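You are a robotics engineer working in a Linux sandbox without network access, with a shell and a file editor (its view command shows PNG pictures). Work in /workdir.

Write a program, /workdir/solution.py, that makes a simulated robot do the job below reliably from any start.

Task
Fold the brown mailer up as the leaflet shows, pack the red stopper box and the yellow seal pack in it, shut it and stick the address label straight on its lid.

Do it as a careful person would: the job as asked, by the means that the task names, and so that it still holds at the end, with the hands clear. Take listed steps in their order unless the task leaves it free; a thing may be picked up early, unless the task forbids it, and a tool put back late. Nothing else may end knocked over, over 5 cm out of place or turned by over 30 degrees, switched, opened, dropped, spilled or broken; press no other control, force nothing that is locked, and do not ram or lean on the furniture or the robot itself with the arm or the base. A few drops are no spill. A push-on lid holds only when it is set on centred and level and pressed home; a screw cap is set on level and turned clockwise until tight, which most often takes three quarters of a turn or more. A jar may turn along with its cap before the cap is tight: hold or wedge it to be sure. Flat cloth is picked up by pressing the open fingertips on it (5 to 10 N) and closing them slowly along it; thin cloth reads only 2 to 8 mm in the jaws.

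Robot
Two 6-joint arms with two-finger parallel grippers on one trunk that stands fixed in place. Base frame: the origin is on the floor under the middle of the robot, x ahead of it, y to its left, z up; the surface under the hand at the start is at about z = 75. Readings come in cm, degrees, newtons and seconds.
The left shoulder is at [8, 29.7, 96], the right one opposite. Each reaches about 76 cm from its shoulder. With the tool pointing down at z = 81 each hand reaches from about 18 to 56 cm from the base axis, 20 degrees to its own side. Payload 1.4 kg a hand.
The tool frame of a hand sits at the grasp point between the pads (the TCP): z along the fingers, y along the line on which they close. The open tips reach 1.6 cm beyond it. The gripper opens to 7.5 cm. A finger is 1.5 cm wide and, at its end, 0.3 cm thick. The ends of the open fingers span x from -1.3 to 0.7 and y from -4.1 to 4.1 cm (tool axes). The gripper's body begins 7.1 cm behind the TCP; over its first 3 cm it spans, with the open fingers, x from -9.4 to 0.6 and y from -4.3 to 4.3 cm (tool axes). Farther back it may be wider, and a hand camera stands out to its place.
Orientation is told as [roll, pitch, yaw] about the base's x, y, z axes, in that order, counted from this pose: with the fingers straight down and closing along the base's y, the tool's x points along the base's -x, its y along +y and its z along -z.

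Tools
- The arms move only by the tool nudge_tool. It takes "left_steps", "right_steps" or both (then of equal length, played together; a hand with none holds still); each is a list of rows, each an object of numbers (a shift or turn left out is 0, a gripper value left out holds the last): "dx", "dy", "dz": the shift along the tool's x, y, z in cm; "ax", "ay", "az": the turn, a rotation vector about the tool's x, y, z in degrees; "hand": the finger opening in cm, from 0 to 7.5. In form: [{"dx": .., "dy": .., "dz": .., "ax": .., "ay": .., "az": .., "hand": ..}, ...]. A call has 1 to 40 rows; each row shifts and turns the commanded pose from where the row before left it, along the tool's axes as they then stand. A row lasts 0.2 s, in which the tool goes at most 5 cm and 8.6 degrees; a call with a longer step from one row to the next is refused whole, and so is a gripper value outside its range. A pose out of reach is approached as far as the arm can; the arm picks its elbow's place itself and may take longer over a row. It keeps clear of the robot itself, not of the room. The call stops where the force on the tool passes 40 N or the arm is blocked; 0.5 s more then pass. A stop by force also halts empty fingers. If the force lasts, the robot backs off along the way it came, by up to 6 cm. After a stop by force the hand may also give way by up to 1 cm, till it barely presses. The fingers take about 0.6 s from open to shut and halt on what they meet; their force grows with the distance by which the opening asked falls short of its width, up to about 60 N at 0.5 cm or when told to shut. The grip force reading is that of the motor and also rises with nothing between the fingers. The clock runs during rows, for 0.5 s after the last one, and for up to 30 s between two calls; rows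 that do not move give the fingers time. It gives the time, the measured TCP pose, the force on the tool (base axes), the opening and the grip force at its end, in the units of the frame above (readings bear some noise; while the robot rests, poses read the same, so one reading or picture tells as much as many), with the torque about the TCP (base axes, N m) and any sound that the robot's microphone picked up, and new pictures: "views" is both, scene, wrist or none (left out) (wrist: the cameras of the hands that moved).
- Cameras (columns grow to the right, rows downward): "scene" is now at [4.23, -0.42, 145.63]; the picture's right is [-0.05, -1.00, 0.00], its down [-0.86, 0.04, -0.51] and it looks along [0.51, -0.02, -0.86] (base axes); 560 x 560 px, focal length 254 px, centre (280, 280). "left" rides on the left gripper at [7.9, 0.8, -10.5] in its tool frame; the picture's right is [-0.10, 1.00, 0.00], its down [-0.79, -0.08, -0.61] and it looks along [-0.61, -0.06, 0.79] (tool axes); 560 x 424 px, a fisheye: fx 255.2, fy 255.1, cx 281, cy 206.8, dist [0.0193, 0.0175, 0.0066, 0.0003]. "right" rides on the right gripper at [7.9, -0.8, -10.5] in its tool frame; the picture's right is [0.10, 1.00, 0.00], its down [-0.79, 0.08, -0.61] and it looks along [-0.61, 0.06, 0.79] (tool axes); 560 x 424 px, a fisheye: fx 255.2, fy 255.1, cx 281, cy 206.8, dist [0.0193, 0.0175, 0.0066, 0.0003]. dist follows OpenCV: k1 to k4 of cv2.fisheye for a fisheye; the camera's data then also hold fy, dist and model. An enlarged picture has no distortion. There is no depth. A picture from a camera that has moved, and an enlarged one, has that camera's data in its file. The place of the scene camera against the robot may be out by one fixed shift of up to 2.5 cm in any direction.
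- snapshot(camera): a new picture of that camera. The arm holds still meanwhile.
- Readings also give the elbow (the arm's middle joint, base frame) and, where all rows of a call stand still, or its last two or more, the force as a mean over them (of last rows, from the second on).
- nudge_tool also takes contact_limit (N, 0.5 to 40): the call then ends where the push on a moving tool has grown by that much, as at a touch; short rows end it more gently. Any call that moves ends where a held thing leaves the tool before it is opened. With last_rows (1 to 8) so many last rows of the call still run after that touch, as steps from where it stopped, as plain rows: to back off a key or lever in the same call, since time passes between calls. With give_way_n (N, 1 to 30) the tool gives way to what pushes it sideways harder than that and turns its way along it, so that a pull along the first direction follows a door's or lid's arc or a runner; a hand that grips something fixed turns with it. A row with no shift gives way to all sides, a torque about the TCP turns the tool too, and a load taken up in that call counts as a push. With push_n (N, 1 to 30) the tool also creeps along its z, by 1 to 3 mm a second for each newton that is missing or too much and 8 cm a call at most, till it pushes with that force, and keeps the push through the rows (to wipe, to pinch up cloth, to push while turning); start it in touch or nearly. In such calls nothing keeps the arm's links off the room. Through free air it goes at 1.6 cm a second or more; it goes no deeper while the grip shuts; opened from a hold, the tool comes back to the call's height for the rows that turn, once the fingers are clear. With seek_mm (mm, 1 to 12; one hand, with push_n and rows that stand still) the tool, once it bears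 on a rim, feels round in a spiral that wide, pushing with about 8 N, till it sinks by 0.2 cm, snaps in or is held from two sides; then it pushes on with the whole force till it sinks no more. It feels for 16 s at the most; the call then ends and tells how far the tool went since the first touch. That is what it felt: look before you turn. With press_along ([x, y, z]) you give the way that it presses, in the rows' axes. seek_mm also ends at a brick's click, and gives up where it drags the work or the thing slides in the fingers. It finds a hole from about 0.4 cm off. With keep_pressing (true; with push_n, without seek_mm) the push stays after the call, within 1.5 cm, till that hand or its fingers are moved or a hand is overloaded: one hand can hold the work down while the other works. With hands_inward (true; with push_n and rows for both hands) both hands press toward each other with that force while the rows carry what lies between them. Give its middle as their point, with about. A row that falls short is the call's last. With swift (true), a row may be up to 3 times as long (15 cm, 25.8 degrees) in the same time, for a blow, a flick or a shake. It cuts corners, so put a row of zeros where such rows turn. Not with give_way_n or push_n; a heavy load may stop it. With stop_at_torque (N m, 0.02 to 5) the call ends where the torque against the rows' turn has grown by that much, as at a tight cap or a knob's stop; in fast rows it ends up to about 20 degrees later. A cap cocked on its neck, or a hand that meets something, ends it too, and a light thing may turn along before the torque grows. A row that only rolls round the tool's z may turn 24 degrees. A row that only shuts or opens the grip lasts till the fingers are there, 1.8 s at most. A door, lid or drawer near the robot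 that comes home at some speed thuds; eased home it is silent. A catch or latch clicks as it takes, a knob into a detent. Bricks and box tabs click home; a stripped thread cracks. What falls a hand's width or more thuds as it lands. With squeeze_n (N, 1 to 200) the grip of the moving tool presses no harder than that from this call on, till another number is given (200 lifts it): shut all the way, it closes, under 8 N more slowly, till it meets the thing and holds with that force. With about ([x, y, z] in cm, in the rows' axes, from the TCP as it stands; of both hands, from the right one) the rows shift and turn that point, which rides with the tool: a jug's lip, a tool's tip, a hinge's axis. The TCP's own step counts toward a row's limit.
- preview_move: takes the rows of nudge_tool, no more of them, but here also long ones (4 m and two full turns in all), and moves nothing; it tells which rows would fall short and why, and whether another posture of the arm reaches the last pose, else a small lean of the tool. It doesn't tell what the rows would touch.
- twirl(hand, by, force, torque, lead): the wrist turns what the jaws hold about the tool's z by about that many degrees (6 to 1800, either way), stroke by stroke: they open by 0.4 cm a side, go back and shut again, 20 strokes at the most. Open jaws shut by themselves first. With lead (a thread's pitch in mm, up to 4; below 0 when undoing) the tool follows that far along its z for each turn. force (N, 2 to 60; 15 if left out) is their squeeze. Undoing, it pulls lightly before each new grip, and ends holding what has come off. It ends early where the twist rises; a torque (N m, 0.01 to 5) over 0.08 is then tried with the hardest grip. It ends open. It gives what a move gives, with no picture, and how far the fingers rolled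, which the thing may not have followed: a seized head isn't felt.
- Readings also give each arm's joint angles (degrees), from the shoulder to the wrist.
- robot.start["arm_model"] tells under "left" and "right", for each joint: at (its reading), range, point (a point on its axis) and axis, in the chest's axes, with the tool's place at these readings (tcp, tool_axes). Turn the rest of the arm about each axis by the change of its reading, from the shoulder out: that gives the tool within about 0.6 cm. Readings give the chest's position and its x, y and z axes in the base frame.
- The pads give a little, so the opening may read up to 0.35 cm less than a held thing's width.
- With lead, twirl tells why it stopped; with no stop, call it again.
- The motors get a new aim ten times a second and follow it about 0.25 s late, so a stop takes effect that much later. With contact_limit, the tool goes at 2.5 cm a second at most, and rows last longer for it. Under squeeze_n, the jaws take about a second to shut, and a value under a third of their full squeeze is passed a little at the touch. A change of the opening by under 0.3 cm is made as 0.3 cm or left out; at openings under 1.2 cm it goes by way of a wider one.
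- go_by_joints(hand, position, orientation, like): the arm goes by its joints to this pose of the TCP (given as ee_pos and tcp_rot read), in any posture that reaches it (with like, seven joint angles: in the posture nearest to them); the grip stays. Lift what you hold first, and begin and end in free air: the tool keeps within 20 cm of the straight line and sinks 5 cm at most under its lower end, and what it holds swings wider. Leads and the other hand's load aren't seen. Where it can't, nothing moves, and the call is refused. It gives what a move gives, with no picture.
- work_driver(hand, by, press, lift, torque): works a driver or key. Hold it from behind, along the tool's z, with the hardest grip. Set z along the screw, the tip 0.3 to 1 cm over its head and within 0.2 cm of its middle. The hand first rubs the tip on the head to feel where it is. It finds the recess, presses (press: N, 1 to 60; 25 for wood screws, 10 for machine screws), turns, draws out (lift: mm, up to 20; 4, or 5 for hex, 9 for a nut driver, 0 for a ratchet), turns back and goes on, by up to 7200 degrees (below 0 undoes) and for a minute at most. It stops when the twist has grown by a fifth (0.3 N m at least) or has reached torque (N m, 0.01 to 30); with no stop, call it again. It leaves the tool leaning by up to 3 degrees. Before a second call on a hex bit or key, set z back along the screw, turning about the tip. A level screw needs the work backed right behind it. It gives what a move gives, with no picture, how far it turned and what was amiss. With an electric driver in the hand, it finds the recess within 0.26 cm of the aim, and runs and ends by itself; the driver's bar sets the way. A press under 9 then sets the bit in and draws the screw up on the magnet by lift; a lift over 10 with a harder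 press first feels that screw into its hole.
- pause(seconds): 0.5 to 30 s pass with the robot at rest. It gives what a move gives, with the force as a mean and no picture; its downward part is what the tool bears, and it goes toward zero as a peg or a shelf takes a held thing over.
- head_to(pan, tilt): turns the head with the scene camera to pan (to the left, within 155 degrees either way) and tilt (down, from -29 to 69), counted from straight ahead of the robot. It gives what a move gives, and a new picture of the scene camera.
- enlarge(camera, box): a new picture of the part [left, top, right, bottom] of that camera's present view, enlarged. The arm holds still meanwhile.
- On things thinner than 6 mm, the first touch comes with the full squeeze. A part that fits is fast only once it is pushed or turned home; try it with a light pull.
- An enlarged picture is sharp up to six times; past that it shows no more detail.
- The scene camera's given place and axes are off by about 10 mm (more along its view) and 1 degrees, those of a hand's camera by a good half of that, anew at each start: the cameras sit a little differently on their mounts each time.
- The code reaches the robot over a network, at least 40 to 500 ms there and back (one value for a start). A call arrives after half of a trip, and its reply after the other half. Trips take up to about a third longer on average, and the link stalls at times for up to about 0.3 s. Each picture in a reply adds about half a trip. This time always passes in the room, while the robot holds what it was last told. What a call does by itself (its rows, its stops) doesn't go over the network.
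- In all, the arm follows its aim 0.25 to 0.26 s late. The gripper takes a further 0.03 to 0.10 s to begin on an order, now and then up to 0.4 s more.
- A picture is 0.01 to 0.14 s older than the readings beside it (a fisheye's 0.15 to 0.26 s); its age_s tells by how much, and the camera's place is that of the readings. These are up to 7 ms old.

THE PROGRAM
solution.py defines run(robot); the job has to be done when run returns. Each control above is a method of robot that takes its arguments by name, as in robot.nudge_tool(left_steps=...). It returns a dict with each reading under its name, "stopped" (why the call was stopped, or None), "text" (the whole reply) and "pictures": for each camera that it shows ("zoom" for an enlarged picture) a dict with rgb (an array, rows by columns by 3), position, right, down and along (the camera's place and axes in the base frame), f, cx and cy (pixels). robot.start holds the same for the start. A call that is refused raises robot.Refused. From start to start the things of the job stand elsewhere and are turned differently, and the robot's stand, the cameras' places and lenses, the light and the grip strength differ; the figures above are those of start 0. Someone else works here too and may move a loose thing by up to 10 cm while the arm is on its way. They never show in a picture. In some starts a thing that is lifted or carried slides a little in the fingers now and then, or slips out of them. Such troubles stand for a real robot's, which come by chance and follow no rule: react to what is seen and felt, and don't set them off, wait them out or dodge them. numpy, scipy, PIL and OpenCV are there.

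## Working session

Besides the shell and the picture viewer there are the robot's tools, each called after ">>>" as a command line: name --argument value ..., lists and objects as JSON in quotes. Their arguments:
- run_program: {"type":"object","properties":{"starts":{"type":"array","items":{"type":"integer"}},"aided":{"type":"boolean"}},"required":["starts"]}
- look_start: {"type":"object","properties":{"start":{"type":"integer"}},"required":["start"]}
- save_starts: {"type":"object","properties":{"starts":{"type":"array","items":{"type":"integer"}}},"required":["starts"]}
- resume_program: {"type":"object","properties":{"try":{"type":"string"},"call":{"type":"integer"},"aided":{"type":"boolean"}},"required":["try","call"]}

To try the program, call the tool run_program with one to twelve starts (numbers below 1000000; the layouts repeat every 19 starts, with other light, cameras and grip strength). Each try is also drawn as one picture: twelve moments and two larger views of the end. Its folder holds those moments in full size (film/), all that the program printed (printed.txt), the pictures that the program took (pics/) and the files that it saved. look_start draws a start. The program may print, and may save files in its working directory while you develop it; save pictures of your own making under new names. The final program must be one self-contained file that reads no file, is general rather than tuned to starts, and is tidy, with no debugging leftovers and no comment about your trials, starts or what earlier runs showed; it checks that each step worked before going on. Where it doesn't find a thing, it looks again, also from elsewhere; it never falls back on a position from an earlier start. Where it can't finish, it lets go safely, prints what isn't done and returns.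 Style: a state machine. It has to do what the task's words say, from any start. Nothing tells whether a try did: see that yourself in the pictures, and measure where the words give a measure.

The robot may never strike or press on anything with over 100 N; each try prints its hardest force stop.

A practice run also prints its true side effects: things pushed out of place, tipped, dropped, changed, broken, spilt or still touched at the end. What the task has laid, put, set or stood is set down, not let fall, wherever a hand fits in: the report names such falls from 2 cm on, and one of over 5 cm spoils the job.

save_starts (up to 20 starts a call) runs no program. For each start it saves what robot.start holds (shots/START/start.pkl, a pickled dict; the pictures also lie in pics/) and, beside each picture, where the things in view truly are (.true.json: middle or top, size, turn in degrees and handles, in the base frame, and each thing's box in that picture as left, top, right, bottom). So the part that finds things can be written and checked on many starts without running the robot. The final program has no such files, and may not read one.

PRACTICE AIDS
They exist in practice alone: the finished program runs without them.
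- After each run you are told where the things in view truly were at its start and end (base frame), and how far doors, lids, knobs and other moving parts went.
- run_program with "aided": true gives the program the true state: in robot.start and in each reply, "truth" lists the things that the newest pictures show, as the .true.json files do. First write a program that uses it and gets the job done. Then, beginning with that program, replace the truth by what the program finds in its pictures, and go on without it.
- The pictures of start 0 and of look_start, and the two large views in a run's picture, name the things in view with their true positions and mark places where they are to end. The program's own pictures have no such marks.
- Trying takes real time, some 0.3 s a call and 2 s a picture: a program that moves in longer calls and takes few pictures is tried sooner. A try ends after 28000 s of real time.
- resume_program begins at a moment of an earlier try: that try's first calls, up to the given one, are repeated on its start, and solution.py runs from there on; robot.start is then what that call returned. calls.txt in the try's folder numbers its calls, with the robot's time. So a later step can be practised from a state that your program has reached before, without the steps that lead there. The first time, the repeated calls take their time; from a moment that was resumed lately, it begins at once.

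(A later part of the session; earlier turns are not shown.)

```bash
cd /workdir/dev; cat fin/d_plan.py fin/e_eyes.py
```

```text
class Side:
    """The mailer's axes as one hand sees them: u toward the lid, w toward that hand's side, and z up."""

    def __init__(self, hand, origin, M):
        self.hand, self.sign, self.origin, self.M = hand, SIDE[hand], origin, M

    @classmethod
    def of(cls, hand, place):
        return cls(hand, vec(place[0], place[1], TABLE), turn(EZ, place[2]))

    def along(self, u, w, z):
        return self.M @ vec(u, self.sign * w, z)

    def at(self, u, w, z):
        return self.origin + self.along(u, w, z)

    def local(self, p):
        return (p - self.origin) @ self.M * vec(1, self.sign, 1)

    def tool(self, yaw=0, out=0, back=0, swing=0):
        """Tool axes: turned by yaw, with the hand leaning out to its side and back toward the robot."""
        s = self.sign
        return self.M @ turn(EX, -s * out) @ turn(EY, -back) @ turn(EX, -s * swing) @ turn(EZ, -s * yaw) @ DOWN

    def finger(self, which, opening):
        """A fingertip in tool axes: -1 is the inner or near finger, 1 the outer or far one, 0 the middle."""
        return TIP + vec(0, self.sign * which * opening / 2, 0)

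    def tip(self, spot, lean, opening=0, finger=0, force=None):
        """The pose that has a fingertip at spot and, if a force is given, pushes there with it."""
        point, R = self.at(*spot), self.tool(*lean)
        pose = Pose(point - R @ self.finger(finger, opening), R, opening)
        return pose if force is None else pushing(self.hand, pose, self.along(*force), point)


def put(points, place):
    """Points given in the mailer's axes, in the room."""
    return points @ turn(EZ, place[2]).T + vec(place[0], place[1], TABLE)


def carried(pose, start, goal):
    """The pose of a hand that holds the mailer, once that has gone from one place to another."""
    return shifted(swung(pose, vec(*start[:2], 0), turn(EZ, goal[2] - start[2])), vec(*(goal - start)[:2], 0))


def between(start, goal):
    count = max(np.linalg.norm((goal - start)[:2]) / 2.5, abs(goal[2] - start[2]) / 6)
    return np.linspace(start, goal, int(count) + 2)


def card_points(angles):
    """Points all over the mailer, in its own axes."""
    placed = placements(np.zeros(3), np.eye(3), angles)
    return np.vstack([FILLED[name] @ R.T + t for name, (R, t) in placed.items()])


def near(place, goal, slack):
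    return (np.abs(place - goal) < slack).all()


def sweep(card, places):
    """Points all over the room that the mailer passes on its way through the places."""
    return np.vstack([put(card, place) for a, b in zip(places, places[1:]) for place in between(a, b)])


Need = namedtuple("Need", "hand poses other", defaults=((),))
STATIONS = np.array(list(itertools.product(range(28, 51), range(-10, 19), (0, 5, -5, 10, -10))), float)


ARM_GAP = 0.5


class Room:
    """The table's outline, and points on the things that must stay where they are."""

    def __init__(self, arms, outline, fixed):
        self.arms, self.outline, self.fixed, self.tree = arms, np.float32(outline), fixed, cKDTree(fixed)

    def inside(self, p):
        """How far a point lies within the table's edge."""
        return cv2.pointPolygonTest(self.outline, (float(p[0]), float(p[1])), True)

    def clearance(self, centres, radii=0.0):
        return (self.tree.query(centres, distance_upper_bound=10)[0] - radii).min()

    def takes(self, card, place, margin=2.0):
        """Whether the mailer lies firmly on the table there, clear of the other things."""
        return self.inside(put(vec(3, 0, 0), place)) > 6 and self.clearance(put(card, place)) > margin

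    def admits(self, hand, pose, margin=1.0, joints=4, body=-0.5):
        return self.arms.reaches(hand, pose, joints, body) and self.clearance(*pose_balls(hand, pose)) > margin

    def allows(self, needs, joints=4):
        """Whether each hand can take its poses while the other one stands at the last of its own."""
        for hand, poses, other in needs:
            checks = [(hand, pose) for pose in poses] + [(OTHER[hand], pose) for pose in other]
            if min(joints_for(h, pose.p, pose.R)[1] for h, pose in checks) < joints - 2:
                return False
            if not all(self.admits(h, pose, joints=joints) for h, pose in checks):
                return False
            if other and min(gap(pose_balls(hand, pose), pose_balls(OTHER[hand], other[-1])) for pose in poses) < ARM_GAP:
                return False
        return True

    def station(self, wish, card, needs):
        """The place nearest the wish where the mailer has room and the needs at that place are met."""
        nearest = STATIONS[np.argsort(np.linalg.norm((STATIONS - wish) * (1, 1, 0.5), axis=1), kind="stable")]
        for joints, count in ((6, 60), (3, 1200)):
            for place in nearest[:count]:
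                if self.takes(card, place, 1.5) and self.allows(needs(place), joints):
                    return place
        raise Trouble("found no room to work on the mailer")

    def path(self, card, start, goal, hand, grip):
        """Places through which the hand, gripping the mailer at start, brings it to goal past the fixed things."""
        middle, best = (start + goal) / 2, (-np.inf, None)
        for shift in sorted(itertools.product(range(-8, 9, 2), range(-8, 9, 2), (0,)), key=np.linalg.norm):
            via = middle + shift
            room = self.clearance(sweep(card, [start, via, goal])) if self.admits(hand, carried(grip, start, via)) else -1
            best = max(best, (room, [via, goal]), key=lambda choice: choice[0])
            if room > min(1.4, self.clearance(put(card, start)) - 0.1):
                break
        return best[1]


FLAT = card_points({})[::3]
LOW_CORNER = vec(0.6, 0, 1.6)
NOTCHES = {"wing": (13.75, 11.2, 0.3, 0.95), "back": (6.9, 15.6, 0.7, 0.7),
           "front": (-6.9, 15.6, -0.7, 0.7), "tuck": (25.3, 8.7, 0.57, 0.82)}
FACING = (("back", "front"), ("tuck", "front"), ("wing", "front"), ("wing", "wing"))
PEG_PAIRS = list(dict.fromkeys(((a, s), (b, -s)) for pair in FACING for a, b in (pair, pair[::-1]) for s in (1, -1)))


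def peg_spot(peg, place, out=0.0):
    """Where a fingertip stands in a notch of the flat blank's outline, or that far out of it."""
    (u, v, du, dv), s = NOTCHES[peg[0]], peg[1]
    return put(vec(u + du * out, s * (v + dv * out), 0), place)


def peg_pose(hand, spot):
    """The shut hand with its tip on spot, leaning away from its shoulder no more than its reach needs."""
    away = spot - vec(6, 30 * SIDE[hand], spot[2])
    lean = np.interp(np.linalg.norm(away), (22, 30, 44, 70), (-10, 0, 0, 57))
    R = turn(EZ, heading(away)) @ turn(EY, -lean) @ DOWN
    return Pose(spot - R @ LOW_CORNER, R, 0)


def pegs_fit(room, pair, place, out=0.0):
    poses = {}
    for hand, peg in zip(SIDE, pair):
        spot = peg_spot(peg, place, out)
        poses[hand] = peg_pose(hand, spot)
        if room.inside(spot) < 2 or poses[hand].R[2, 2] > -0.72 or not room.admits(hand, poses[hand], 1.5, 7):
            return False
    return gap(*(pose_balls(*item) for item in poses.items())) > 3.5 and room.takes(FLAT, place, 1.2 if out else 2)


def shoves(room, start, goal):
    """Strokes (a pair of notches and a place) that bring the flat blank from start to goal."""
    def reached(place, pair, target):
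        """How far toward target one stroke gets."""
        last = None
        if pegs_fit(room, pair, place, 2.5):
            for step in between(place, target)[1:]:
                if not pegs_fit(room, pair, step):
                    break
                last = step
        return last

    def finish(place):
        return next(([(pair, goal)] for pair in PEG_PAIRS if np.array_equal(reached(place, pair, goal), goal)), None)

    chance, tree, found = np.random.default_rng(0), [(start, [])], finish(start)
    for attempt in range(1500):
        if found and (len(found) < 3 or attempt > 600):
            break
        place, strokes = min((tree[i] for i in chance.integers(len(tree), size=2)),
                             key=lambda node: abs(node[0][2] - goal[2]) + 35 * len(node[1]))
        pair = PEG_PAIRS[chance.integers(len(PEG_PAIRS))]
        target = vec(chance.uniform(28, 48), chance.uniform(-10, 16), chance.uniform(place[2], goal[2]) + chance.normal(0, 15))
        end = reached(place, pair, target)
        if end is not None and (not found or len(strokes) + 2 < len(found)):
            tree.append((end, strokes + [(pair, end)]))
            last = finish(end)
            found = tree[-1][1] + last if last else found
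    if not found:
        raise Trouble("found no way to square up the blank")
    return found


SIZES = {"yellow seal pack": (9.5, 5.2, 1.8), "red stopper box": (7.5, 5.6, 2.8)}
LABEL = (8.5, 6.0, 0.0)
FEEDER = (12.0, 12.0, 7.5)
Item = namedtuple("Item", "place size")
Grasp = namedtuple("Grasp", "lean back askew roll end")
GRASPS = sorted(itertools.starmap(Grasp, itertools.product(
    (30, 24, 38, 12, 0, -12, 45, 52), (0, 1.5, 3, 4), (0, 12, -12, 22, -22), (0, 10, -10), (0, 180))),
    key=lambda g: abs(g.lean - 30) / 10 + abs(g.askew) / 8 + abs(g.roll) / 4 + g.back / 1.5)
PACKING = [g for g in GRASPS if 22 < g.lean < 42 and g.back == g.roll == 0 and abs(g.askew) < 15]


def corners(size, base=0.0):
    """The corners of a block about the middle of its underside."""
    return np.array(list(itertools.product((-0.5, 0.5), (-0.5, 0.5), (0, 1)))) * size + EZ * base


def item_points(item):
    return block_points(item.place, item.place[2], item.size)


def taking(grasp, place):
    """The open hand round an item that lies at place."""
    M = turn(EZ, place[2] + grasp.end)
    R = M @ turn(EZ, grasp.askew) @ turn(EY, -grasp.lean) @ turn(EX, grasp.roll) @ DOWN
    tip = put(EZ * (0.8 + 3.3 * abs(np.sin(np.radians(grasp.roll)))), place) - grasp.back * M[:, 0]
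    return Pose(tip - R @ TIP, R, 7.5)


def setting(grasp, place, height=0.0):
    """The shut hand that has the item, squared by the jaws, at place and that high over the table."""
    pose = taking(grasp._replace(askew=0, roll=0, end=0), place)
    return opened(shifted(pose, EZ * (height + 3.3 * abs(np.sin(np.radians(grasp.roll))))), 0)


def straddles(pose, item):
    """Whether the open fingers lie on both sides of the item, and cover enough of each."""
    length, width, height = item.size
    grid = np.mgrid[-length / 2:length / 2:0.25, 0:1, 0.1:height:0.25].reshape(3, -1).T
    for s in (1, -1):
        x, y, z = ((put(grid + EY * s * width / 2, item.place) - pose.p) @ pose.R).T
        covered = (z < 1.6) & (x < 0.6) & (x > z - 2.2)
        if covered.sum() < 10 or np.abs(y[covered]).max() > 3.45:
            return False
    return True


def find_grasp(room, item, points, choices, hands=("left",)):
    """The first hand and grasp that take the item without meeting any of the points."""
    tree = cKDTree(points[points[:, 2] > TABLE + 0.7])
    for (joints, body), hand in itertools.product(((5, 0), (2.5, -1.7)), hands):
        for grasp in choices:
            pose = taking(grasp, item.place)
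            if all(room.admits(hand, p, 0.5, joints, body) for p in (pose, shifted(pose, 4 * EZ))):
                centres, radii = pose_balls(hand, pose)
                if (tree.query(centres)[0] - radii).min() > -0.1 and straddles(pose, item):
                    return hand, grasp
    return None


def spare_place(room, item, hand, grasp, busy, points):
    """The nearest place off the busy points where the item can be set down, and later taken for packing."""
    tree, here = cKDTree(busy[:, :2]), item.place[:2]
    spots = sorted(itertools.product(np.arange(25, 68, 1.5), np.arange(14, 50, 1.5)),
                   key=lambda spot: np.linalg.norm(spot - here))
    for margin in (4, 2.5, 1.2):
        for spot in spots:
            if room.inside(spot) < 3 + margin / 2 or tree.query(spot)[0] < margin + 2.5:
                continue
            for yaw in heading(spot - vec(6, 30)) + vec(0, 20, -20, 40, -40):
                there = Item(vec(*spot, yaw), item.size)
                rim = item_points(there)
                if (tree.query(rim[:, :2])[0].min() > margin and room.clearance(rim) > 3
                        and all(room.admits(hand, setting(grasp, there.place, z), 1, 6, 0) for z in (0, 6))
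                        and find_grasp(room, there, points, [Grasp(30, 0, 0, 0, 0)])):
                    return there.place
    return None
GAZES = ((0, 62), (22, 56), (-22, 56), (0, 48))
UNFIXED = (np.eye(3), np.zeros(3))
Sighting = namedtuple("Sighting", "axes turn shift ray")


def disc(radius):
    return cv2.getStructuringElement(cv2.MORPH_ELLIPSE, (2 * int(radius + 0.5) + 1,) * 2)


def ground(low, high, cell, height=0.0):
    """A grid of points over the table."""
    ticks = [np.arange(a, b, cell) for a, b in zip(low, high)]
    return np.stack(np.meshgrid(*ticks, [TABLE + height], indexing="ij"), -1)[:, :, 0]


def outside_of(outline, pixels):
    """How far each pixel lies outside the convex hull of the outline's points."""
    hull = outline[cv2.convexHull(outline.astype(np.float32), returnPoints=False)[:, 0]]
    normals = (np.roll(hull, -1, 0) - hull) @ vec((0, -1), (1, 0))
    normals /= np.linalg.norm(normals, axis=1, keepdims=True) + 1e-9
    return (pixels @ normals.T - (hull * normals).sum(1)).max(1)


def overlay(view, mask, points, corners_at, guesses):
    """Move a convex thing, from the best of the guesses, till it covers what the mask shows at the points.

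    Gives its parameters and the share of overlap.
    """
    pixels, shown = view.project(points), view.sample(mask.astype(np.float32), points[None])[0]

    def cover(x, blur):
        return expit(-outside_of(view.project(corners_at(x)), pixels) / view.scale(points[0]) / blur)

    x = min(guesses, key=lambda guess: np.abs(cover(guess, 0.3) - shown).sum())
    for blur in (0.3, 0.08):
        x = least_squares(lambda x: cover(x, blur) - shown, x, max_nfev=15, x_scale="jac").x
    covered = cover(x, 0.02)
    return x, np.minimum(covered, shown).sum() / max(np.maximum(covered, shown).sum(), 1)


def fingertip_error(view, pose):
    """How far from its expected place a hand's camera shows the tip of the shut fingers."""
    corner, across = pose.p + pose.R @ LOW_CORNER, pose.R[:, 1]
    out = unit(np.cross(across, corner - view.position))
    out *= np.sign(out @ pose.R[:, 2])
    a, b = np.meshgrid(np.arange(-2.5, 1.5, 0.04), np.arange(-1.6, 1.61, 0.04), indexing="ij")
    shifts = a[..., None] * out + b[..., None] * across
    light = view.sample(view.light, corner + shifts)
    parts, _ = ndimage.label(light < np.percentile(light, (8, 70)).mean())
    finger = parts == np.bincount(parts[0][parts[0] > 0], minlength=1).argmax()
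    top = np.flatnonzero(finger.any(1))[-4:]
    error = shifts[top][finger[top]].mean(0) + 0.06 * out
    return error if np.linalg.norm(error) < 1.3 else np.zeros(3)


class Eyes:
    """The cameras, and how to find the things of the job in their pictures."""

    def __init__(self, arms):
        self.arms, self.fix, self.tint, self.overview = arms, UNFIXED, None, None
        self.gaze = GAZES[0]

    def view(self, picture):
        return View(picture, self.fix, self.arms.cover(), self.tint)

    def wide(self, gaze=None):
        pan, tilt = gaze or self.gaze
        picture = self.arms.call("head_to", pan=pan, tilt=tilt)["pictures"]["scene"]
        if self.tint is None:
            self.tint = View(picture, self.fix).tint
        self.overview = self.view(picture)
        return self.overview

    def search(self, finder, *arguments):
        """Try a finder on a new wide picture and, if need be, with the head turned elsewhere."""
        for gaze in dict.fromkeys((self.gaze, *GAZES)):
            self.wide(gaze)
            found = finder(*arguments)
            if found is not None:
                break
        if gaze != self.gaze:
            self.wide()
        return found

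    def close(self, point, size):
        """An enlarged picture, size cm wide, round a point."""
        half = min(round(size / 2 * self.overview.scale(point)), 279)
        left, top = (int(x) for x in np.clip(self.overview.project(point) - half, 0, 559 - 2 * half))
        reply = self.arms.call("enlarge", camera="scene", box=[left, top, left + 2 * half, top + 2 * half])
        return self.view(reply["pictures"]["zoom"])

    def correct(self, T, start, end):
        """Put the camera right, so that what it showed at start it shows at end, turned by T."""
        R, shift = self.fix
        self.fix = T @ R, T @ (shift - start) + end
        self.overview = View(self.overview.picture, self.fix, self.overview.arms, self.tint)

    def find_blank(self):
        """The flat blank. Its size and flatness also tell the camera's height and tilt."""
        worth, shape = locate(self.overview, Shape(vec(38, 2, TABLE), np.eye(3), {}), 20, range(-180, 180, 5))
        if worth < 0.25:
            return None
        view = self.close(shape.origin + 8 * shape.M[:, 0], 68)
        shape = refine(view, shape, (3, 3, 2, 1, 1, 4), {}, (1.0, 0.6, 0.4, 0.25, 0.15, 0.1))[0]
        note("blank", worth, share_met(view, shape), shape.origin, rotvec(shape.M))
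        if share_met(view, shape) < 0.3:
            return None
        T = from_rotvec(np.degrees(np.cross(shape.M[:, 2], EZ)))
        origin = (view.position + T @ (shape.origin - view.position)) * vec(1, 1, 0) + EZ * TABLE
        self.correct(T, shape.origin, origin)
        return Shape(origin, turn(EZ, heading(T @ shape.M[:, 0])), {})

    def sight(self, hand, blank):
        """What a hand's camera tells over the flat blank: how the hand is truly turned and shifted."""
        pose = self.arms.reading(hand)
        view = View(self.arms.call("snapshot", camera=hand)["pictures"][hand], UNFIXED, self.arms.cover())
        shapes = [blank, locate(view, blank, 6, range(-9, 10, 3))[1]]
        shapes = [refine(view, s, (2, 2, 1, 4, 4, 4), {}, (1.5, 1.2, 1, 0.8, 0.6, 0.4, 0.25))[0] for s in shapes]
        shapes = [refine(view, s, (2, 2, 2, 4, 4, 4), {}, (0.25, 0.15, 0.1, 0.1))[0] for s in shapes]
        shape = max(shapes, key=lambda s: agreement(view, s))
        T = blank.M @ shape.M.T
        tcp = T @ (pose.p + fingertip_error(view, pose) - shape.origin) + blank.origin
        note("sight", hand, share_met(view, shape), rotvec(T), tcp - pose.p, fingertip_error(view, pose))
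        if share_met(view, shape) < 0.35 or np.linalg.norm(rotvec(T)) > 12:
            return None
        return Sighting(joint_axes(hand, pose), rotvec(T), tcp - pose.p, unit(pose.p + pose.R @ LOW_CORNER - view.position))

    def calibrate(self, sightings):
        """Put the hands' readings and the scene camera right, so that they agree. Gives the shift of the scene."""
        shifts = {}
        for hand, seen in sightings.items():
            # The motors tell the height well, so an error in height is the camera's, along its view.
            rows = np.vstack([np.c_[EX, EY, one.ray] for one in seen])
            shifts[hand] = np.linalg.lstsq(rows, np.concatenate([one.shift for one in seen]), rcond=None)[0] * (1, 1, 0)
        common = np.mean(list(shifts.values()), 0)
        for hand, seen in sightings.items():
            rows = np.vstack([one.axes.T for one in seen] + [np.eye(6) / 6])
            turns = np.concatenate([one.turn for one in seen] + [np.zeros(6)])
            self.arms.skew[hand] = np.linalg.lstsq(rows, turns, rcond=None)[0]
            self.arms.offset[hand] = (shifts[hand] - common) / 2
            note("calibrated", hand, self.arms.skew[hand], self.arms.offset[hand], common, rows @ self.arms.skew[hand] - turns)
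        self.correct(np.eye(3), common, np.zeros(3))
        return -common

    def colour_mask(self, view, name):
        red, yellow = np.moveaxis(view.hues, 2, 0)
        if name.startswith("red"):
            return red - 1.4 * np.abs(yellow) > 0.09
        return (yellow - 2.2 * red > 0.13) & (red > -0.11) & (view.light > 3.8)

    def item_at(self, view, name, centre, mailer):
        """The item of that colour round centre, and how well it fits."""
        points = ground(centre[:2] - 8, centre[:2] + 8, 0.25, 1).reshape(-1, 3)
        points = points[view.shows(points) & (mailer.first_hit(view.position, points)[1] < 0)]
        if len(points) < 1000:
            return None, 0
        colour = self.colour_mask(view, name)
        glare = view.light > max(5.4, np.median(view.sample(view.light, points[None])) + 0.12)
        length, width, thickness = SIZES[name]
        fits = [(None, 0)]
        for mask in (colour, colour | glare)[:1 + (glare.mean() > 0.002)]:
            mask = cv2.morphologyEx(mask.astype(np.uint8), cv2.MORPH_OPEN, disc(0.06 * view.scale(centre)))
            mask = ndimage.binary_fill_holes(cv2.morphologyEx(mask, cv2.MORPH_CLOSE, disc(0.9 * view.scale(centre))))
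            inside = view.sample(mask.astype(np.float32), points[None])[0] > 0.5
            for size, bonus in (((length, width, thickness), 0.03), ((length, thickness, width), 0)):
                if inside.sum() > 150:
                    guesses = [vec(*np.median(points[inside], 0)[:2], yaw) for yaw in range(-90, 90, 15)]
                    place, overlap = overlay(view, mask, points, lambda x: put(corners(size), x), guesses)
                    fits.append((Item(place, size), overlap + bonus))
        return max(fits, key=lambda fit: fit[1])

    def item_near(self, name, mailer, centre):
        for _ in range(2):
            centre = vec(*centre[:2], TABLE)
            item, overlap = self.item_at(self.close(centre, 26), name, centre, mailer)
            note("item", name, item and item.place, item and item.size[2], overlap)
            if item is None or np.linalg.norm(item.place[:2] - centre[:2]) < 3:
                break
            centre = item.place
        return item if overlap > 0.78 else None

    def find_item(self, name, mailer):
        """An item, on the table or in the mailer."""
        view, grid = self.overview, ground((15, -50), (90, 60), 0.4, 1.5)
        mask = view.sample(self.colour_mask(view, name).astype(np.float32), grid) > 0.5
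        mask = cv2.morphologyEx(mask.astype(np.uint8), cv2.MORPH_CLOSE, disc(4))
        _, _, stats, middles = cv2.connectedComponentsWithStats(cv2.morphologyEx(mask, cv2.MORPH_OPEN, disc(2)))
        areas = stats[:, cv2.CC_STAT_AREA] * 0.4 ** 2
        for i in np.argsort(np.abs(np.log(areas / 60)))[:5]:
            item = 8 < areas[i] < 140 and self.item_near(name, mailer, grid[round(middles[i, 1]), round(middles[i, 0])])
            if item:
                return item
        return None

    def paper_at(self, view, points, corners_at, guesses):
        """Fit the label to the white paper that the picture shows at the points."""
        points = points[view.shows(points)]
        if len(points) < 500:
            return guesses[0], 0
        paper = np.percentile(view.sample(view.light, points[None]), 95)
        mask = ndimage.binary_fill_holes((view.light > paper - 0.3) & (view.brown < 0.6)).astype(np.uint8)
        mask = cv2.morphologyEx(mask, cv2.MORPH_CLOSE, disc(0.5 * view.scale(points[0])))
        return overlay(view, ndimage.binary_fill_holes(mask), points, corners_at, guesses)

    def find_label(self):
        """The label's place on its feeder; its heading runs from its free end to the feeder."""
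        grid = ground((22, -62), (78, 20), 0.5, FEEDER[2])
        light, best = self.overview.sample(self.overview.light, grid), (0, None)
        cells = ground((-11, -11), (11.1, 11.1), 0.5) - EZ * TABLE
        for yaw in range(-80, 81, 10):
            along, across, _ = np.moveaxis(cells @ turn(EZ, yaw), 2, 0)
            paper = (np.abs(along) < LABEL[0] / 2) & (np.abs(across) < LABEL[1] / 2)
            feeder = (np.abs(along - 2) < 7) & (np.abs(across) < 5.5) & ~paper
            template = paper / paper.sum() - feeder / feeder.sum()
            score = cv2.matchTemplate(light, template.astype(np.float32), cv2.TM_CCORR)
            if score.max() > best[0]:
                best = score.max(), vec(*grid[22:, 22:][np.unravel_index(score.argmax(), score.shape)][:2], yaw)
        worth, place = best
        if worth < 0.5:
            return None
        view = self.close(put(EZ * FEEDER[2], place), 24)
        points = put(ground((-6.5, -5), (6.5, 5), 0.15, FEEDER[2] - TABLE).reshape(-1, 3), place)
        place, overlap = self.paper_at(view, points, lambda x: put(corners(LABEL, FEEDER[2]), x), [place])
        note("label", worth, place, overlap)
        return place if overlap > 0.8 else None

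    def label_at(self, middle, M):
        """How a label expected at middle with axes M lies in its plane (shift and turn), and how well that fits."""
        points = (ground((-6, -4.5), (6, 4.5), 0.15).reshape(-1, 3) - EZ * TABLE) @ M.T + middle
        return self.paper_at(self.close(middle, 20), points,
                             lambda x: (put(corners(LABEL), x) - EZ * TABLE) @ M.T + middle, [np.zeros(3)])

    def map_room(self, blank, items, label):
        """The table's outline, and points on all that stands on it and is not to be moved."""
        view, cell = self.overview, 0.5
        grid = ground((17.5, -70), (88, 65), cell)
        pixels = view.project(grid.reshape(-1, 3))

        def round_about(points, margin):
            near = outside_of(view.project(points), pixels) < margin * view.scale(points[0])
            return near.reshape(grid.shape[:2])

        logs = view.sample(view.logs, grid)
        steep = sum(ndimage.gaussian_gradient_magnitude(logs[..., i], 0.8) for i in range(3)) > 0.13
        red, yellow = np.moveaxis(view.sample(cv2.GaussianBlur(view.hues, (0, 0), 1.5), grid), 2, 0)
        gray = (np.abs(red + yellow) < 0.33) & (np.abs(red - yellow) < 0.11)
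        loose = ndimage.binary_dilation((blank.first_hit(view.position, grid.reshape(-1, 3))[0] >= 0)
                                        .reshape(gray.shape), disc(4))
        parts, _ = ndimage.label(ndimage.binary_opening(gray & ~steep, disc(2)))
        feeder = vec(*put(vec(4.15, 0, 0), label)[:2], label[2])
        beside = ndimage.binary_dilation(loose, disc(3))

        def parts_at(seeds):
            return np.isin(parts, np.flatnonzero(np.bincount(parts[seeds & (parts > 0)], minlength=1) > 20))

        table = parts_at(beside & (grid[..., 0] > blank.origin[0]))
        (front, right, _), (back, left, _) = np.percentile(grid[table], (0.2, 99.8), axis=0) + vec((-1,), (1,))
        beside |= round_about(put(corners(FEEDER), feeder), 5) & (grid[..., 0] < feeder[0])
        table |= parts_at(beside & (grid[..., 0] > front + 2))
        right = min(right, grid[table][:, 1].min())
        for item in items:
            loose |= round_about(put(corners(item.size), item.place), 3)
        unknown = ~(table | loose | round_about(put(corners(FEEDER), feeder), 2.5))
        unknown &= view.shows(grid.reshape(-1, 3)).reshape(table.shape) & (grid[..., 0] > front + 3)
        unknown = ndimage.binary_opening(unknown & (grid[..., 1] < left - 3) & (grid[..., 0] < back), disc(5))
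        rim = unknown & ~ndimage.binary_erosion(unknown, disc(1)) & (np.indices(unknown.shape).sum(0) % 2 == 0)
        low = ndimage.binary_dilation(red > 0.6, disc(14))
        fixed = [block_points(feeder, feeder[2], FEEDER), put(corners(LABEL, FEEDER[2]), label)]
        fixed += [grid[rim & (~low | (z < 4))] + EZ * z for z in np.arange(0, 26, 1.75)]
        return Room(self.arms, rectangle(front, back, right, left), np.vstack(fixed))
```

```bash
cd /workdir/dev; cat fin/f_moves.py
```

```text
# A stroke is a speed (cm a row) and the poses that a hand passes at that speed.
CREASE = 1.6
EAR = 8.5
HINGE = vec(6.25, 0, 7.2)
LID, TUCK = 12.0, 6.56
SEATS = {"yellow seal pack": -3.3, "red stopper box": 3.1}
POSTURES = (((38, 8, 10), (0, 30, 15)), ((33, 12, 10), (-60, 0, 0)), ((40, 10, 12), (90, 25, 0)),
            ((36, 10, 10), (0, 0, 22)), ((30, 4, 12), (0, 20, 0)))


def poses_of(strokes):
    return [pose for _, way in strokes for pose in way]


def arc(radius, angle, behind=0.0):
    """A point on a panel raised by angle, or that far behind its face: how far along the table, and how high."""
    a = np.radians(angle)
    return vec(radius * np.cos(a) + behind * np.sin(a), radius * np.sin(a) - behind * np.cos(a))


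def hold_down(side, spot, lean, force):
    """The shut fingertips press on the flat card."""
    above, near, on = (side.tip((*spot, z), lean) for z in (9, 1.5, CARD))
    return [(3, [above, near]), (0.6, [on, side.tip((*spot, CARD), lean, force=(0, 0, -force))])]


def peg_shove(hand, pair, start, goal):
    """One of two fingertips that stand in notches of the flat blank and take it along over the table."""
    mine, other = pair if hand == "left" else pair[::-1]

    def peg(place, out=0.0, height=0.0, squeeze=0.0, down=0.0, toward=None):
        spot = peg_spot(mine, place, out)
        force = squeeze * unit(peg_spot(other, place, out) - spot) - down * EZ
        if toward is not None:
            force += 2.2 * unit(peg_spot(mine, toward) - spot + 1e-6)
        return pushing(hand, peg_pose(hand, spot + EZ * height), force, spot + EZ * height)

    places = between(start, goal)
    return [(2, [peg(start, 2.5, 5), peg(start, 2.5, 1.3)]),
            (0.6, [peg(start, 2.5, down=5), peg(start, squeeze=3.5, down=5)]),
            (1.2, [peg(b, squeeze=1, down=5.5, toward=2 * b - a) for a, b in zip(places, places[1:])]),
            (1.5, [peg(goal, 1, down=1), peg(goal, 1.5, 2), peg(goal, 1.5, 7)])]


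def ear_hold(side, lean):
    return hold_down(side, (EAR, 5.5), (0, 15, lean), 15)


def ear_lift(side, lean, drag=5.0):
    """The outer fingertip comes along the table against a back ear's edge and drags it up."""
    def finger(w, z, out=7, force=None):
        return side.tip((EAR, w, z), (0, out, lean), 7.5, 1, force)

    rising = [finger(*arc(5.6, a) + (9.48, 0.3), 7 - 0.6 * a, (0, *arc(-drag, a, -1))) for a in range(7, 43, 7)]
    return [(3, [finger(16.4, 9), finger(16.4, 1.3)]),
            (0.5, [finger(16.4, 0, force=(0, 0, -3)), finger(15.1, 0, force=(0, -drag, -3))]),
            (0.6, rising),
            (3, [finger(15.2, 5, -15), finger(17, 6), side.tip((EAR, 17.3, 4), (0, 35, lean))])]


def ear_fold(side, lean):
    """The shut fingertips go under a lifted back ear and lay it over flat, so that it springs back upright."""
    def tip(w, z, out=35, force=None):
        return side.tip((EAR, w, z), (0, out, lean), force=force)

    over = [tip(*arc(4.2, a, 0.3) + (9.48, 0.12), 35 - max(0, a - 110) / 2, (0, *arc(0, a, -1.5)))
            for a in range(20, 171, 15)]
    return [(3, [tip(17.3, 4), tip(16.6, 1.2)]),
            (1, [tip(16, 0.3), tip(13.7, 0.4), *over, *[tip(5.5, 0.8, 5, (0, 0, -3))] * 3]),
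            (1.5, [tip(6, 3, 5), tip(9, 5, 10), tip(11, 9, 10)])]


def ear_grip(side, lean=25, wall=0):
    """The hand round an upright back ear, with the back wall at that angle."""
    u, z = arc(4.2, wall, -4.0)
    return Pose(side.at(6.15 + u, 9.48, z + 0.12), side.tool(0, 0, lean), 0)


def wall_grip(side):
    """The hand round a finished side wall."""
    return side.tip((0, 9.5, 3), (0, 0, 32))


def from_above(pose):
    return [opened(shifted(pose, 6 * EZ), 4), opened(pose, 4)]


def nose_up(side, pose):
    """Where a hand that holds a back ear has lifted the front wall off the table."""
    return swung(pose, side.at(13, 0, 0), turn(side.M @ EY, 12))


def wall_finger(side, u, z, force=None):
    return side.tip((u, 2, z), (90, 0, 45, 20), 7.5, -1, force)


def wall_scoop(side):
    return [(3, [wall_finger(side, -15, 7)]),
            (1, [wall_finger(side, u, z) for u, z in ((-13.5, 1.1), (-11, 1.1), (-9.1, 1.6))])]


def base_hold(side):
    return hold_down(side, (3, 2.5), (25, 20, 8), 20)


def wall_fold(side, start, again=False):
    """The near finger lays the front wall over from start, presses it and lets it spring back."""
    def at(radius, angle, behind, force):
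        (u, z), (fu, fz) = arc(radius, angle, behind), arc(0, angle, -force)
        return wall_finger(side, -6.15 - u, z + 0.12, (-fu, 0, fz))

    over = [at(5.5, a, 0.3 + 1.2 * max(0, 1 - a / 75), CREASE * 19 / 5.5) for a in range(30, 136, 15) if a > start - 8]
    away = [wall_finger(side, u, z) for u, z in ((-1.5, 3), (-5, 5.5), (-8, 8))]
    return [(1, [at(5.5, start, 2.5, 0)] + over if start > 35 else over),
            (0.6, [at(6, 162, 0.3, 25)] * 26 if again else [at(6, 160, 0.3, 20)] * 12),
            (1.5, away + [side.tip((-8, 10, 13), (90, 20, 10), 7.5, -1)])]


def front_ear_fold(side, start):
    """The fingers gather a front ear from start, lay it against the front wall and bring it back square."""
    def pinch(angle, opening=0, radius=3.7, ahead=0, z=3.8):
        pose = side.tip((ahead - 6.15, 9.48 + radius, z), (-90, 0, 0), opening)
        return swung(pose, side.at(-6.15, 9.48, 0), turn(EZ, -side.sign * angle))

    gather = ((6, 2.8, -1.4), (4.5, 3, -1), (3, 3.3, -0.5), (1.5, 3.6, 0), (0, 3.7, 0), (0, 3.7, 0))
    back = [pinch(angle) for angle in (145, 125, 105, 77, 88)]
    return [(3, [pinch(start, 7.5, 2.7, -1.8, 10), pinch(start, 7.5, 2.7, -1.8)]),
            (1, [pinch(start, *step) for step in gather]),
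            (1, [pinch(angle) for angle in np.linspace(start, 161, 11)] + [pinch(161)] * 3),
            (1.5, back + [pinch(88, 3), pinch(88, 3, z=9)])]


def back_wall_at(side, grip, start, angle, down=6.0, slide=0.0):
    """The hand that took a back ear with the wall at start, once it has the wall at angle and the base held down."""
    hinge = side.at(6.15 + slide, 9.48, 0.12)
    pose = swung(shifted(grip, side.along(slide, 0, 0)), hinge, turn(side.M @ -EY, angle - start))
    lever = CREASE * 19 * min(1, angle / 14) / down
    return pushing(side.hand, pose, side.along(1.5 * (slide > 0), 0, -down), hinge - side.along(lever, 0, 0))


def leaned(side, pose, angle):
    """Where a hand that holds the mailer has lifted its other side by angle."""
    return swung(pose, side.at(0, 9.8, 0), turn(side.M @ EX, -side.sign * angle))


def side_scoop(side):
    above, down, under = (side.tip((-0.5, w, z), (0, 40, 15)) for w, z in ((27, 8), (26, 2.5), (22.4, 3)))
    return [(3, [above]), (1.5, [down, under])]


def side_roll(side):
    """The inner finger raises a side flap and turns it over the ears while the outer one keeps the wall upright."""
    rising = ((19.7, 7.4, 42, 2, 0.7, 0.7), (15.8, 10.5, 45, 5, 1.3, 0), (12, 11.3, 45, 6.7, 1.5, -0.5),
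              (8.7, 11, 45, 6.7, 1.7, -1))
    way = [side.tip((-0.5, w, z), (0, out, 32), opening, -1, (0, -inward, up)) for w, z, out, opening, inward, up in rising]
    way += [side.tip((-0.5, 10, z), (0, out, 32), opening, 1, (0, -4, -2))
            for z, out, opening in ((5.2, 45, 6.7), (5, 27, 6.1), (4.4, 8, 5.4))]
    return [(1, way)]


def side_clinch(side):
    """The fingers slide down both faces of the rolled wall and shut on it, low down."""
    down = [side.tip((u, 10, z), (0, 0, back), opening, 1, (0, -2, -3))
            for u, z, back, opening in ((-0.5, 3, 32, 4.8), (1.5, 1.7, 38, 4.6))]
    closing = [side.tip((1.5, 10, 1.9), (0, 0, 38), opening, 1) for opening in (3.5, 2.5, 1.5)]
    return [(0.8, down), (0.5, closing + [side.tip((1.5, 9.5, 1.9), (0, 0, 38))])]


def palm(side, force, opening=0, z=1.2):
    """The gripper's body presses on the top of a side wall."""
    pose = side.tip((1.5, 9.5, z), (0, 0, 38), opening)
    return pushing(side.hand, pose, -force * EZ, pose.p + pose.R @ vec(0.6, 0, -7.1))


def packing_way(grasp, place, v):
    """Poses that bring an item from the left of the open box over its wall, past the lid's wing, to above its seat."""
    return [setting(grasp, vec(*put(vec(u, across, 0), place)[:2], place[2]), height)
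            for u, across, height in ((-1.5, 24, 10.7), (-2.6, 20, 10.7), (-2.6, v, 10.7), (0.4, v, 9.2))]


def slant(angle):
    """The direction that leans from the upright toward the robot by angle, in the mailer's axes."""
    return vec(-np.sin(np.radians(angle)), 0, np.cos(np.radians(angle)))


def wing_grip(side, wing, lid, opening=0, down=0.0, askew=0):
    """The hand round a wing that is folded by wing, with the lid lowered by lid."""
    pose = swung(side.tip((6.25, 12.7, 15), (90, 27, 0), opening), side.at(6.25, 11.7, 0), turn(EZ, side.sign * askew))
    pose = swung(pose, side.at(6.25, 8.7, 0), turn(EZ, side.sign * wing))
    pose = swung(pose, side.at(*HINGE), turn(side.M @ EY, -lid))
    if not down:
        return pose
    return pushing(side.hand, pose, -down * EZ, side.at(6.25 - min(1, lid / 14) * CREASE * 8.7 / down, 8.7, 7.2))


def wing_fold(side, wing, lid):
    """A hand takes its wing, folds it in and lowers the lid with it."""
    around = wing_grip(side, wing, lid, 7, askew=20)
    gather = [wing_grip(side, wing + 20 * share, lid, opening, askew=20 - 20 * share)
              for share, opening in ((0, 5), (0.3, 3), (0.6, 1.5), (1, 0), (1, 0))]
    return [(3, [backed(around, 6), around]),
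            (3, gather),
            (1.2, [wing_grip(side, angle, 0, down=1.5) for angle in np.linspace(wing + 20, 95, 7)]),
            (1.0, [wing_grip(side, 95, angle, down=2.5) for angle in np.linspace(0, 49, 6)])]


LID_TOUCH = vec(0.4, 0, 1.6)


def on_lid(side, lid, force=0.0, gap=0.0):
    """The shut fingertips on the lid's outer face, pushing it down."""
    point = side.at(*HINGE + 8.5 * slant(lid) + (0.15 + gap) * slant(lid - 90) + 2 * EY)
    R = side.tool(0, 40, 0)
    push = force * (slant(lid + 90) - 0.35 * min(1, (90 - lid) / 30) * slant(lid))
    return pushing(side.hand, Pose(point - R @ LID_TOUCH, R, 0), side.along(*push), point)


def bracing(side, push=None, back=0.0, up=0.0):
    """The side of the shut fingers lies behind and on the lid's hinge, against what the other hand pushes."""
    point, R = side.at(6.4 + back, 2, 7.3 + up), side.tool(30, 45, 3)
    pose = Pose(point - R @ vec(0.6, -0.7 * side.sign, -1.4), R, 0)
    return pose if push is None else pushing(side.hand, pose, side.along(-push, 0, -5), point)


def brace(side):
    return [(1.5, [bracing(side, None, 1, 5), bracing(side, None, 1.5, 0.5)]), (0.6, [bracing(side), bracing(side, 1.5)])]


def on_tuck(lid, tuck, along, gap=0.0):
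    """A point on the tuck flap, or that far off its outer face, in the mailer's axes."""
    return HINGE + LID * slant(lid) + along * slant(lid + tuck) - gap * slant(lid + tuck + 90)


def tuck_start(side, lid, tuck):
    """The fingers take the tuck flap from the side and give its crease a first bend."""
    def pinch(lid, tuck, opening=0, force=0.0):
        along, out = side.along(*slant(lid + tuck)), side.along(0, 1, 0)
        R = axes(-0.26 * out - 0.97 * along, 0.97 * out - 0.26 * along)
        p = side.at(*on_tuck(lid, tuck, 5.2) + 3 * EY)
        return pushing(side.hand, Pose(p, R, opening), side.along(*-force * slant(135)), p)

    bend = [pinch(lid + (45 - lid) * x, tuck + (36 - tuck) * x, force=1.5 * min(1, 2 * x)) for x in np.linspace(0, 1, 5)]
    return [(3, [backed(pinch(lid, tuck, 4), 6), pinch(lid, tuck, 4)]),
            (3, [pinch(lid, tuck)] * 4),
            (0.6, bend),
            (1.5, [pinch(45, 18), pinch(45, 18, 2), backed(pinch(45, 18, 2), 6)])]


def tuck_fold(side, lid, tuck):
    """The slanted edge of the shut fingers folds the tuck flap by its free edge, and so leaves the lid where it is."""
    def blade(lid, tuck, gap=0.0, lid_moment=0, share=0):
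        lean = max(0, lid + tuck - 118)
        point = side.at(*on_tuck(lid, tuck, TUCK) + gap * slant(45 + lean) + EY)
        R = side.tool(0, 20, lean)
        across, a = 26 * share / TUCK, np.radians(max(tuck, 1))
        inward = np.clip((across * (TUCK + LID * np.cos(a)) - lid_moment) / (LID * np.sin(a)), 0, 14)
        force = across * slant(lid + tuck + 90) - inward * slant(lid + tuck)
        return pushing(side.hand, Pose(point - R @ vec(-2.6, 0, -0.4), R, 0), side.along(*force), point)

    steps = ((47, 22, 12, 0.35), (48, 32, 15, 0.8), (49, 42, 15, 1), (48, 55, 12, 1), (46, 70, 10, 1), (45, 85, 5, 1),
             (44, 100, 5, 1), (44, 103, 5, 1), (44, 103, 5, 1))
    return [(3, [blade(lid, tuck, 3), blade(lid, tuck, 0.5)]),
            (0.6, [blade(a, t, 0, moment, share) for a, t, moment, share in steps if t > tuck]),
            (1.5, [blade(45, 80), blade(45, 60), blade(45, 45), blade(45, 45, 2)])]


TUCKED, TUCK_PUSH = 118, 5.35


def near_finger(side, point, lean, opening, force=(0, 0, 0), finger=-1):
    return side.tip(point - 1.5 * EY, (90, 0, lean, 25), opening, finger, force)


def tuck_spot(lid, tuck=TUCKED, gap=0.0):
    return on_tuck(lid, tuck, 4.3, 0.15 + gap)


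def tuck_under(side, lid, tuck, goal):
    """The near finger pushes the tuck flap under the lid, which it brings to goal."""
    way = []
    for x in np.linspace(0, 1, 6):
        bent = tuck + (TUCKED - tuck) * x
        force = TUCK_PUSH * x * slant(goal + bent + 90) - 2 * np.sqrt(np.sin(3.14 * x)) * slant(goal + bent)
        way.append(near_finger(side, tuck_spot(lid + (goal - lid) * x, bent), 18 + 14 * x, 5.6, force))
    return [(3, [near_finger(side, tuck_spot(lid, tuck, gap), 18, 5.6) for gap in (4, 1)]), (0.6, way)]


def lid_home(side, start):
    """The far finger presses the lid down from start."""
    def far(lid, radius, lean, opening, force):
        point = HINGE + radius * slant(lid) + 0.15 * slant(lid - 90)
        return near_finger(side, point, lean, opening, force * slant(lid + 90) * (0.5, 1, 1), 1)

    return [(0.5, [far(start + 1, 8, 30, 5, 6), far(start + 2, 8, 18, 6, 6), far(start + 4, 8.3, 10, 7.5, 6)]),
            (0.6, [far(80, 8.6, 8, 7.5, 7), far(90, 9, 5, 7.5, 8)] + [far(90, 9, 5, 7.5, 15)] * 5)]


Held = namedtuple("Held", "axes tip")


def label_pinch(label, azimuth, pitch):
    """The hand round the label's free end, and how it then has the label: its axes in the tool's, and the fingertips."""
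    M = turn(EZ, label[2])
    ahead = turn(EZ, azimuth) @ M[:, 0]
    level = axes(ahead, np.cross(EZ, ahead))
    R, tip = turn(level[:, 0], pitch) @ level, vec(-2.95, -azimuth / 25, 0)
    return Pose(put(tip + EZ * FEEDER[2], label) - R @ TIP, R, 0), Held(level.T @ M, tip)


def label_take(label, pinch):
    ahead, along = unit(pinch.R[:, 2] * (1, 1, 0)), turn(EZ, label[2]) @ EX
    return [(3, [opened(shifted(pinch, -distance * ahead), 4.5) for distance in (4.5, 3)]),
            (1, [opened(pinch, 4.5)]),
            (0.5, [shifted(pinch, 2 * EZ - along)]),
            (1, [shifted(pinch, 6 * EZ - along)])]


def label_over(place, held, pitch, share, lift, opening=0):
    """The hand that has the label over the lid, far end down by pitch, with that share of its length drawn out."""
    length = LABEL[0] / 2 - held.tip[0]
    tip = put(vec(LABEL[0] / 2 - share * length, held.tip[1] - 1.75, 7.5 + lift * length), place)
    R = turn(EZ, place[2]) @ turn(EY, pitch) @ held.axes.T
    return Pose(tip - R @ TIP, R, opening)


def label_shown(place, held):
    """Where the scene camera has the label in view, with the lid behind it."""
    return label_over(place, held, 22, 1.1, 0.8)


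def label_lay(place, held):
    """The label's far end meets the lid first, and the rest is rolled onto it."""
    def at(share, lift, opening=0):
        return label_over(place, held, 35, share, lift, opening)

    return [(1.5, [at(0.82, 0.85)]),
            (0.5, [at(0.82, 0.57), at(0.93, 0.35), at(0.986, 0.14)]),
            (0.5, [at(0.986, 0.18, 1.3)] * 3 + [at(1.39, 0.18, 1.3)]),
            (3, [at(1.53, 1.1, 1.3)])]


def dab(side, u, v, force=6):
    """The shut fingertips press on a spot of the shut lid."""
    near, on = (side.tip((u, v, z), (70, 35, 5)) for z in (8.75, 7.5))
    return [near, on, side.tip((u, v, 7.5), (70, 35, 5), force=(0, 0, -force))]


def sides(place):
    return Side.of("left", place), Side.of("right", place)


def back_ear_needs(hand, lean, place):
    side, other = Side.of(hand, place), Side.of(OTHER[hand], place)
    return [Need(hand, poses_of(ear_lift(side, lean) + ear_fold(side, lean)), poses_of(ear_hold(other, lean))),
            Need(hand, from_above(ear_grip(side)))]


def both_ears_needs(place):
    return [need for hand in SIDE for need in back_ear_needs(hand, 4, place)]


def front_wall_needs(place):
    left, right = sides(place)
    return [Need("right", poses_of(wall_fold(right, 22)), poses_of(base_hold(left))),
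            Need("right", poses_of(wall_scoop(right)), [ear_grip(left), nose_up(left, ear_grip(left))]),
            Need("right", from_above(ear_grip(right)))]


def front_ears_needs(place):
    left, right = sides(place)
    grip = ear_grip(left, -2)
    return [Need("left", poses_of(front_ear_fold(left, 10))[::3], [ear_grip(right)]),
            Need("right", poses_of(front_ear_fold(right, 10))[::3], from_above(grip)),
            Need("right", from_above(ear_grip(right, 5, 37)), [back_wall_at(left, grip, 0, 38)])]


def side_needs(hand, grip, tilt, place):
    side, other = Side.of(hand, place), Side.of(OTHER[hand], place)
    return [Need(hand, poses_of(side_scoop(side)), [leaned(other, grip, tilt)]),
            Need(hand, poses_of(side_roll(side) + side_clinch(side)) + [palm(side, 14)], [grip])]


def left_side_needs(place):
    right = Side.of("right", place)
    return side_needs("left", back_wall_at(right, ear_grip(right, 5, 37), 37, 88, 4), 15, place)


def right_side_needs(place):
    return side_needs("right", wall_grip(Side.of("left", place)), 20, place)


def lid_needs(place):
    left, right = sides(place)
    closing = tuck_start(right, 45, 0) + tuck_fold(right, 45, 12) + tuck_under(right, 44, 50, 44) + lid_home(right, 67)
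    return [Need("left", poses_of(wing_fold(left, 0, 0))[::2] + [on_lid(left, lid, 4) for lid in (47, 66)]),
            Need("right", poses_of(wing_fold(right, 0, 0))[::2]),
            Need("right", poses_of(closing)[::3], poses_of(brace(left))),
            Need("left", [pose for v in SEATS.values() for pose in packing_way(PACKING[0], place, v)[1:]]),
            Need("right", poses_of(label_lay(place, label_pinch(place, 35, 20)[1])), dab(left, 2, -0.5))]
```

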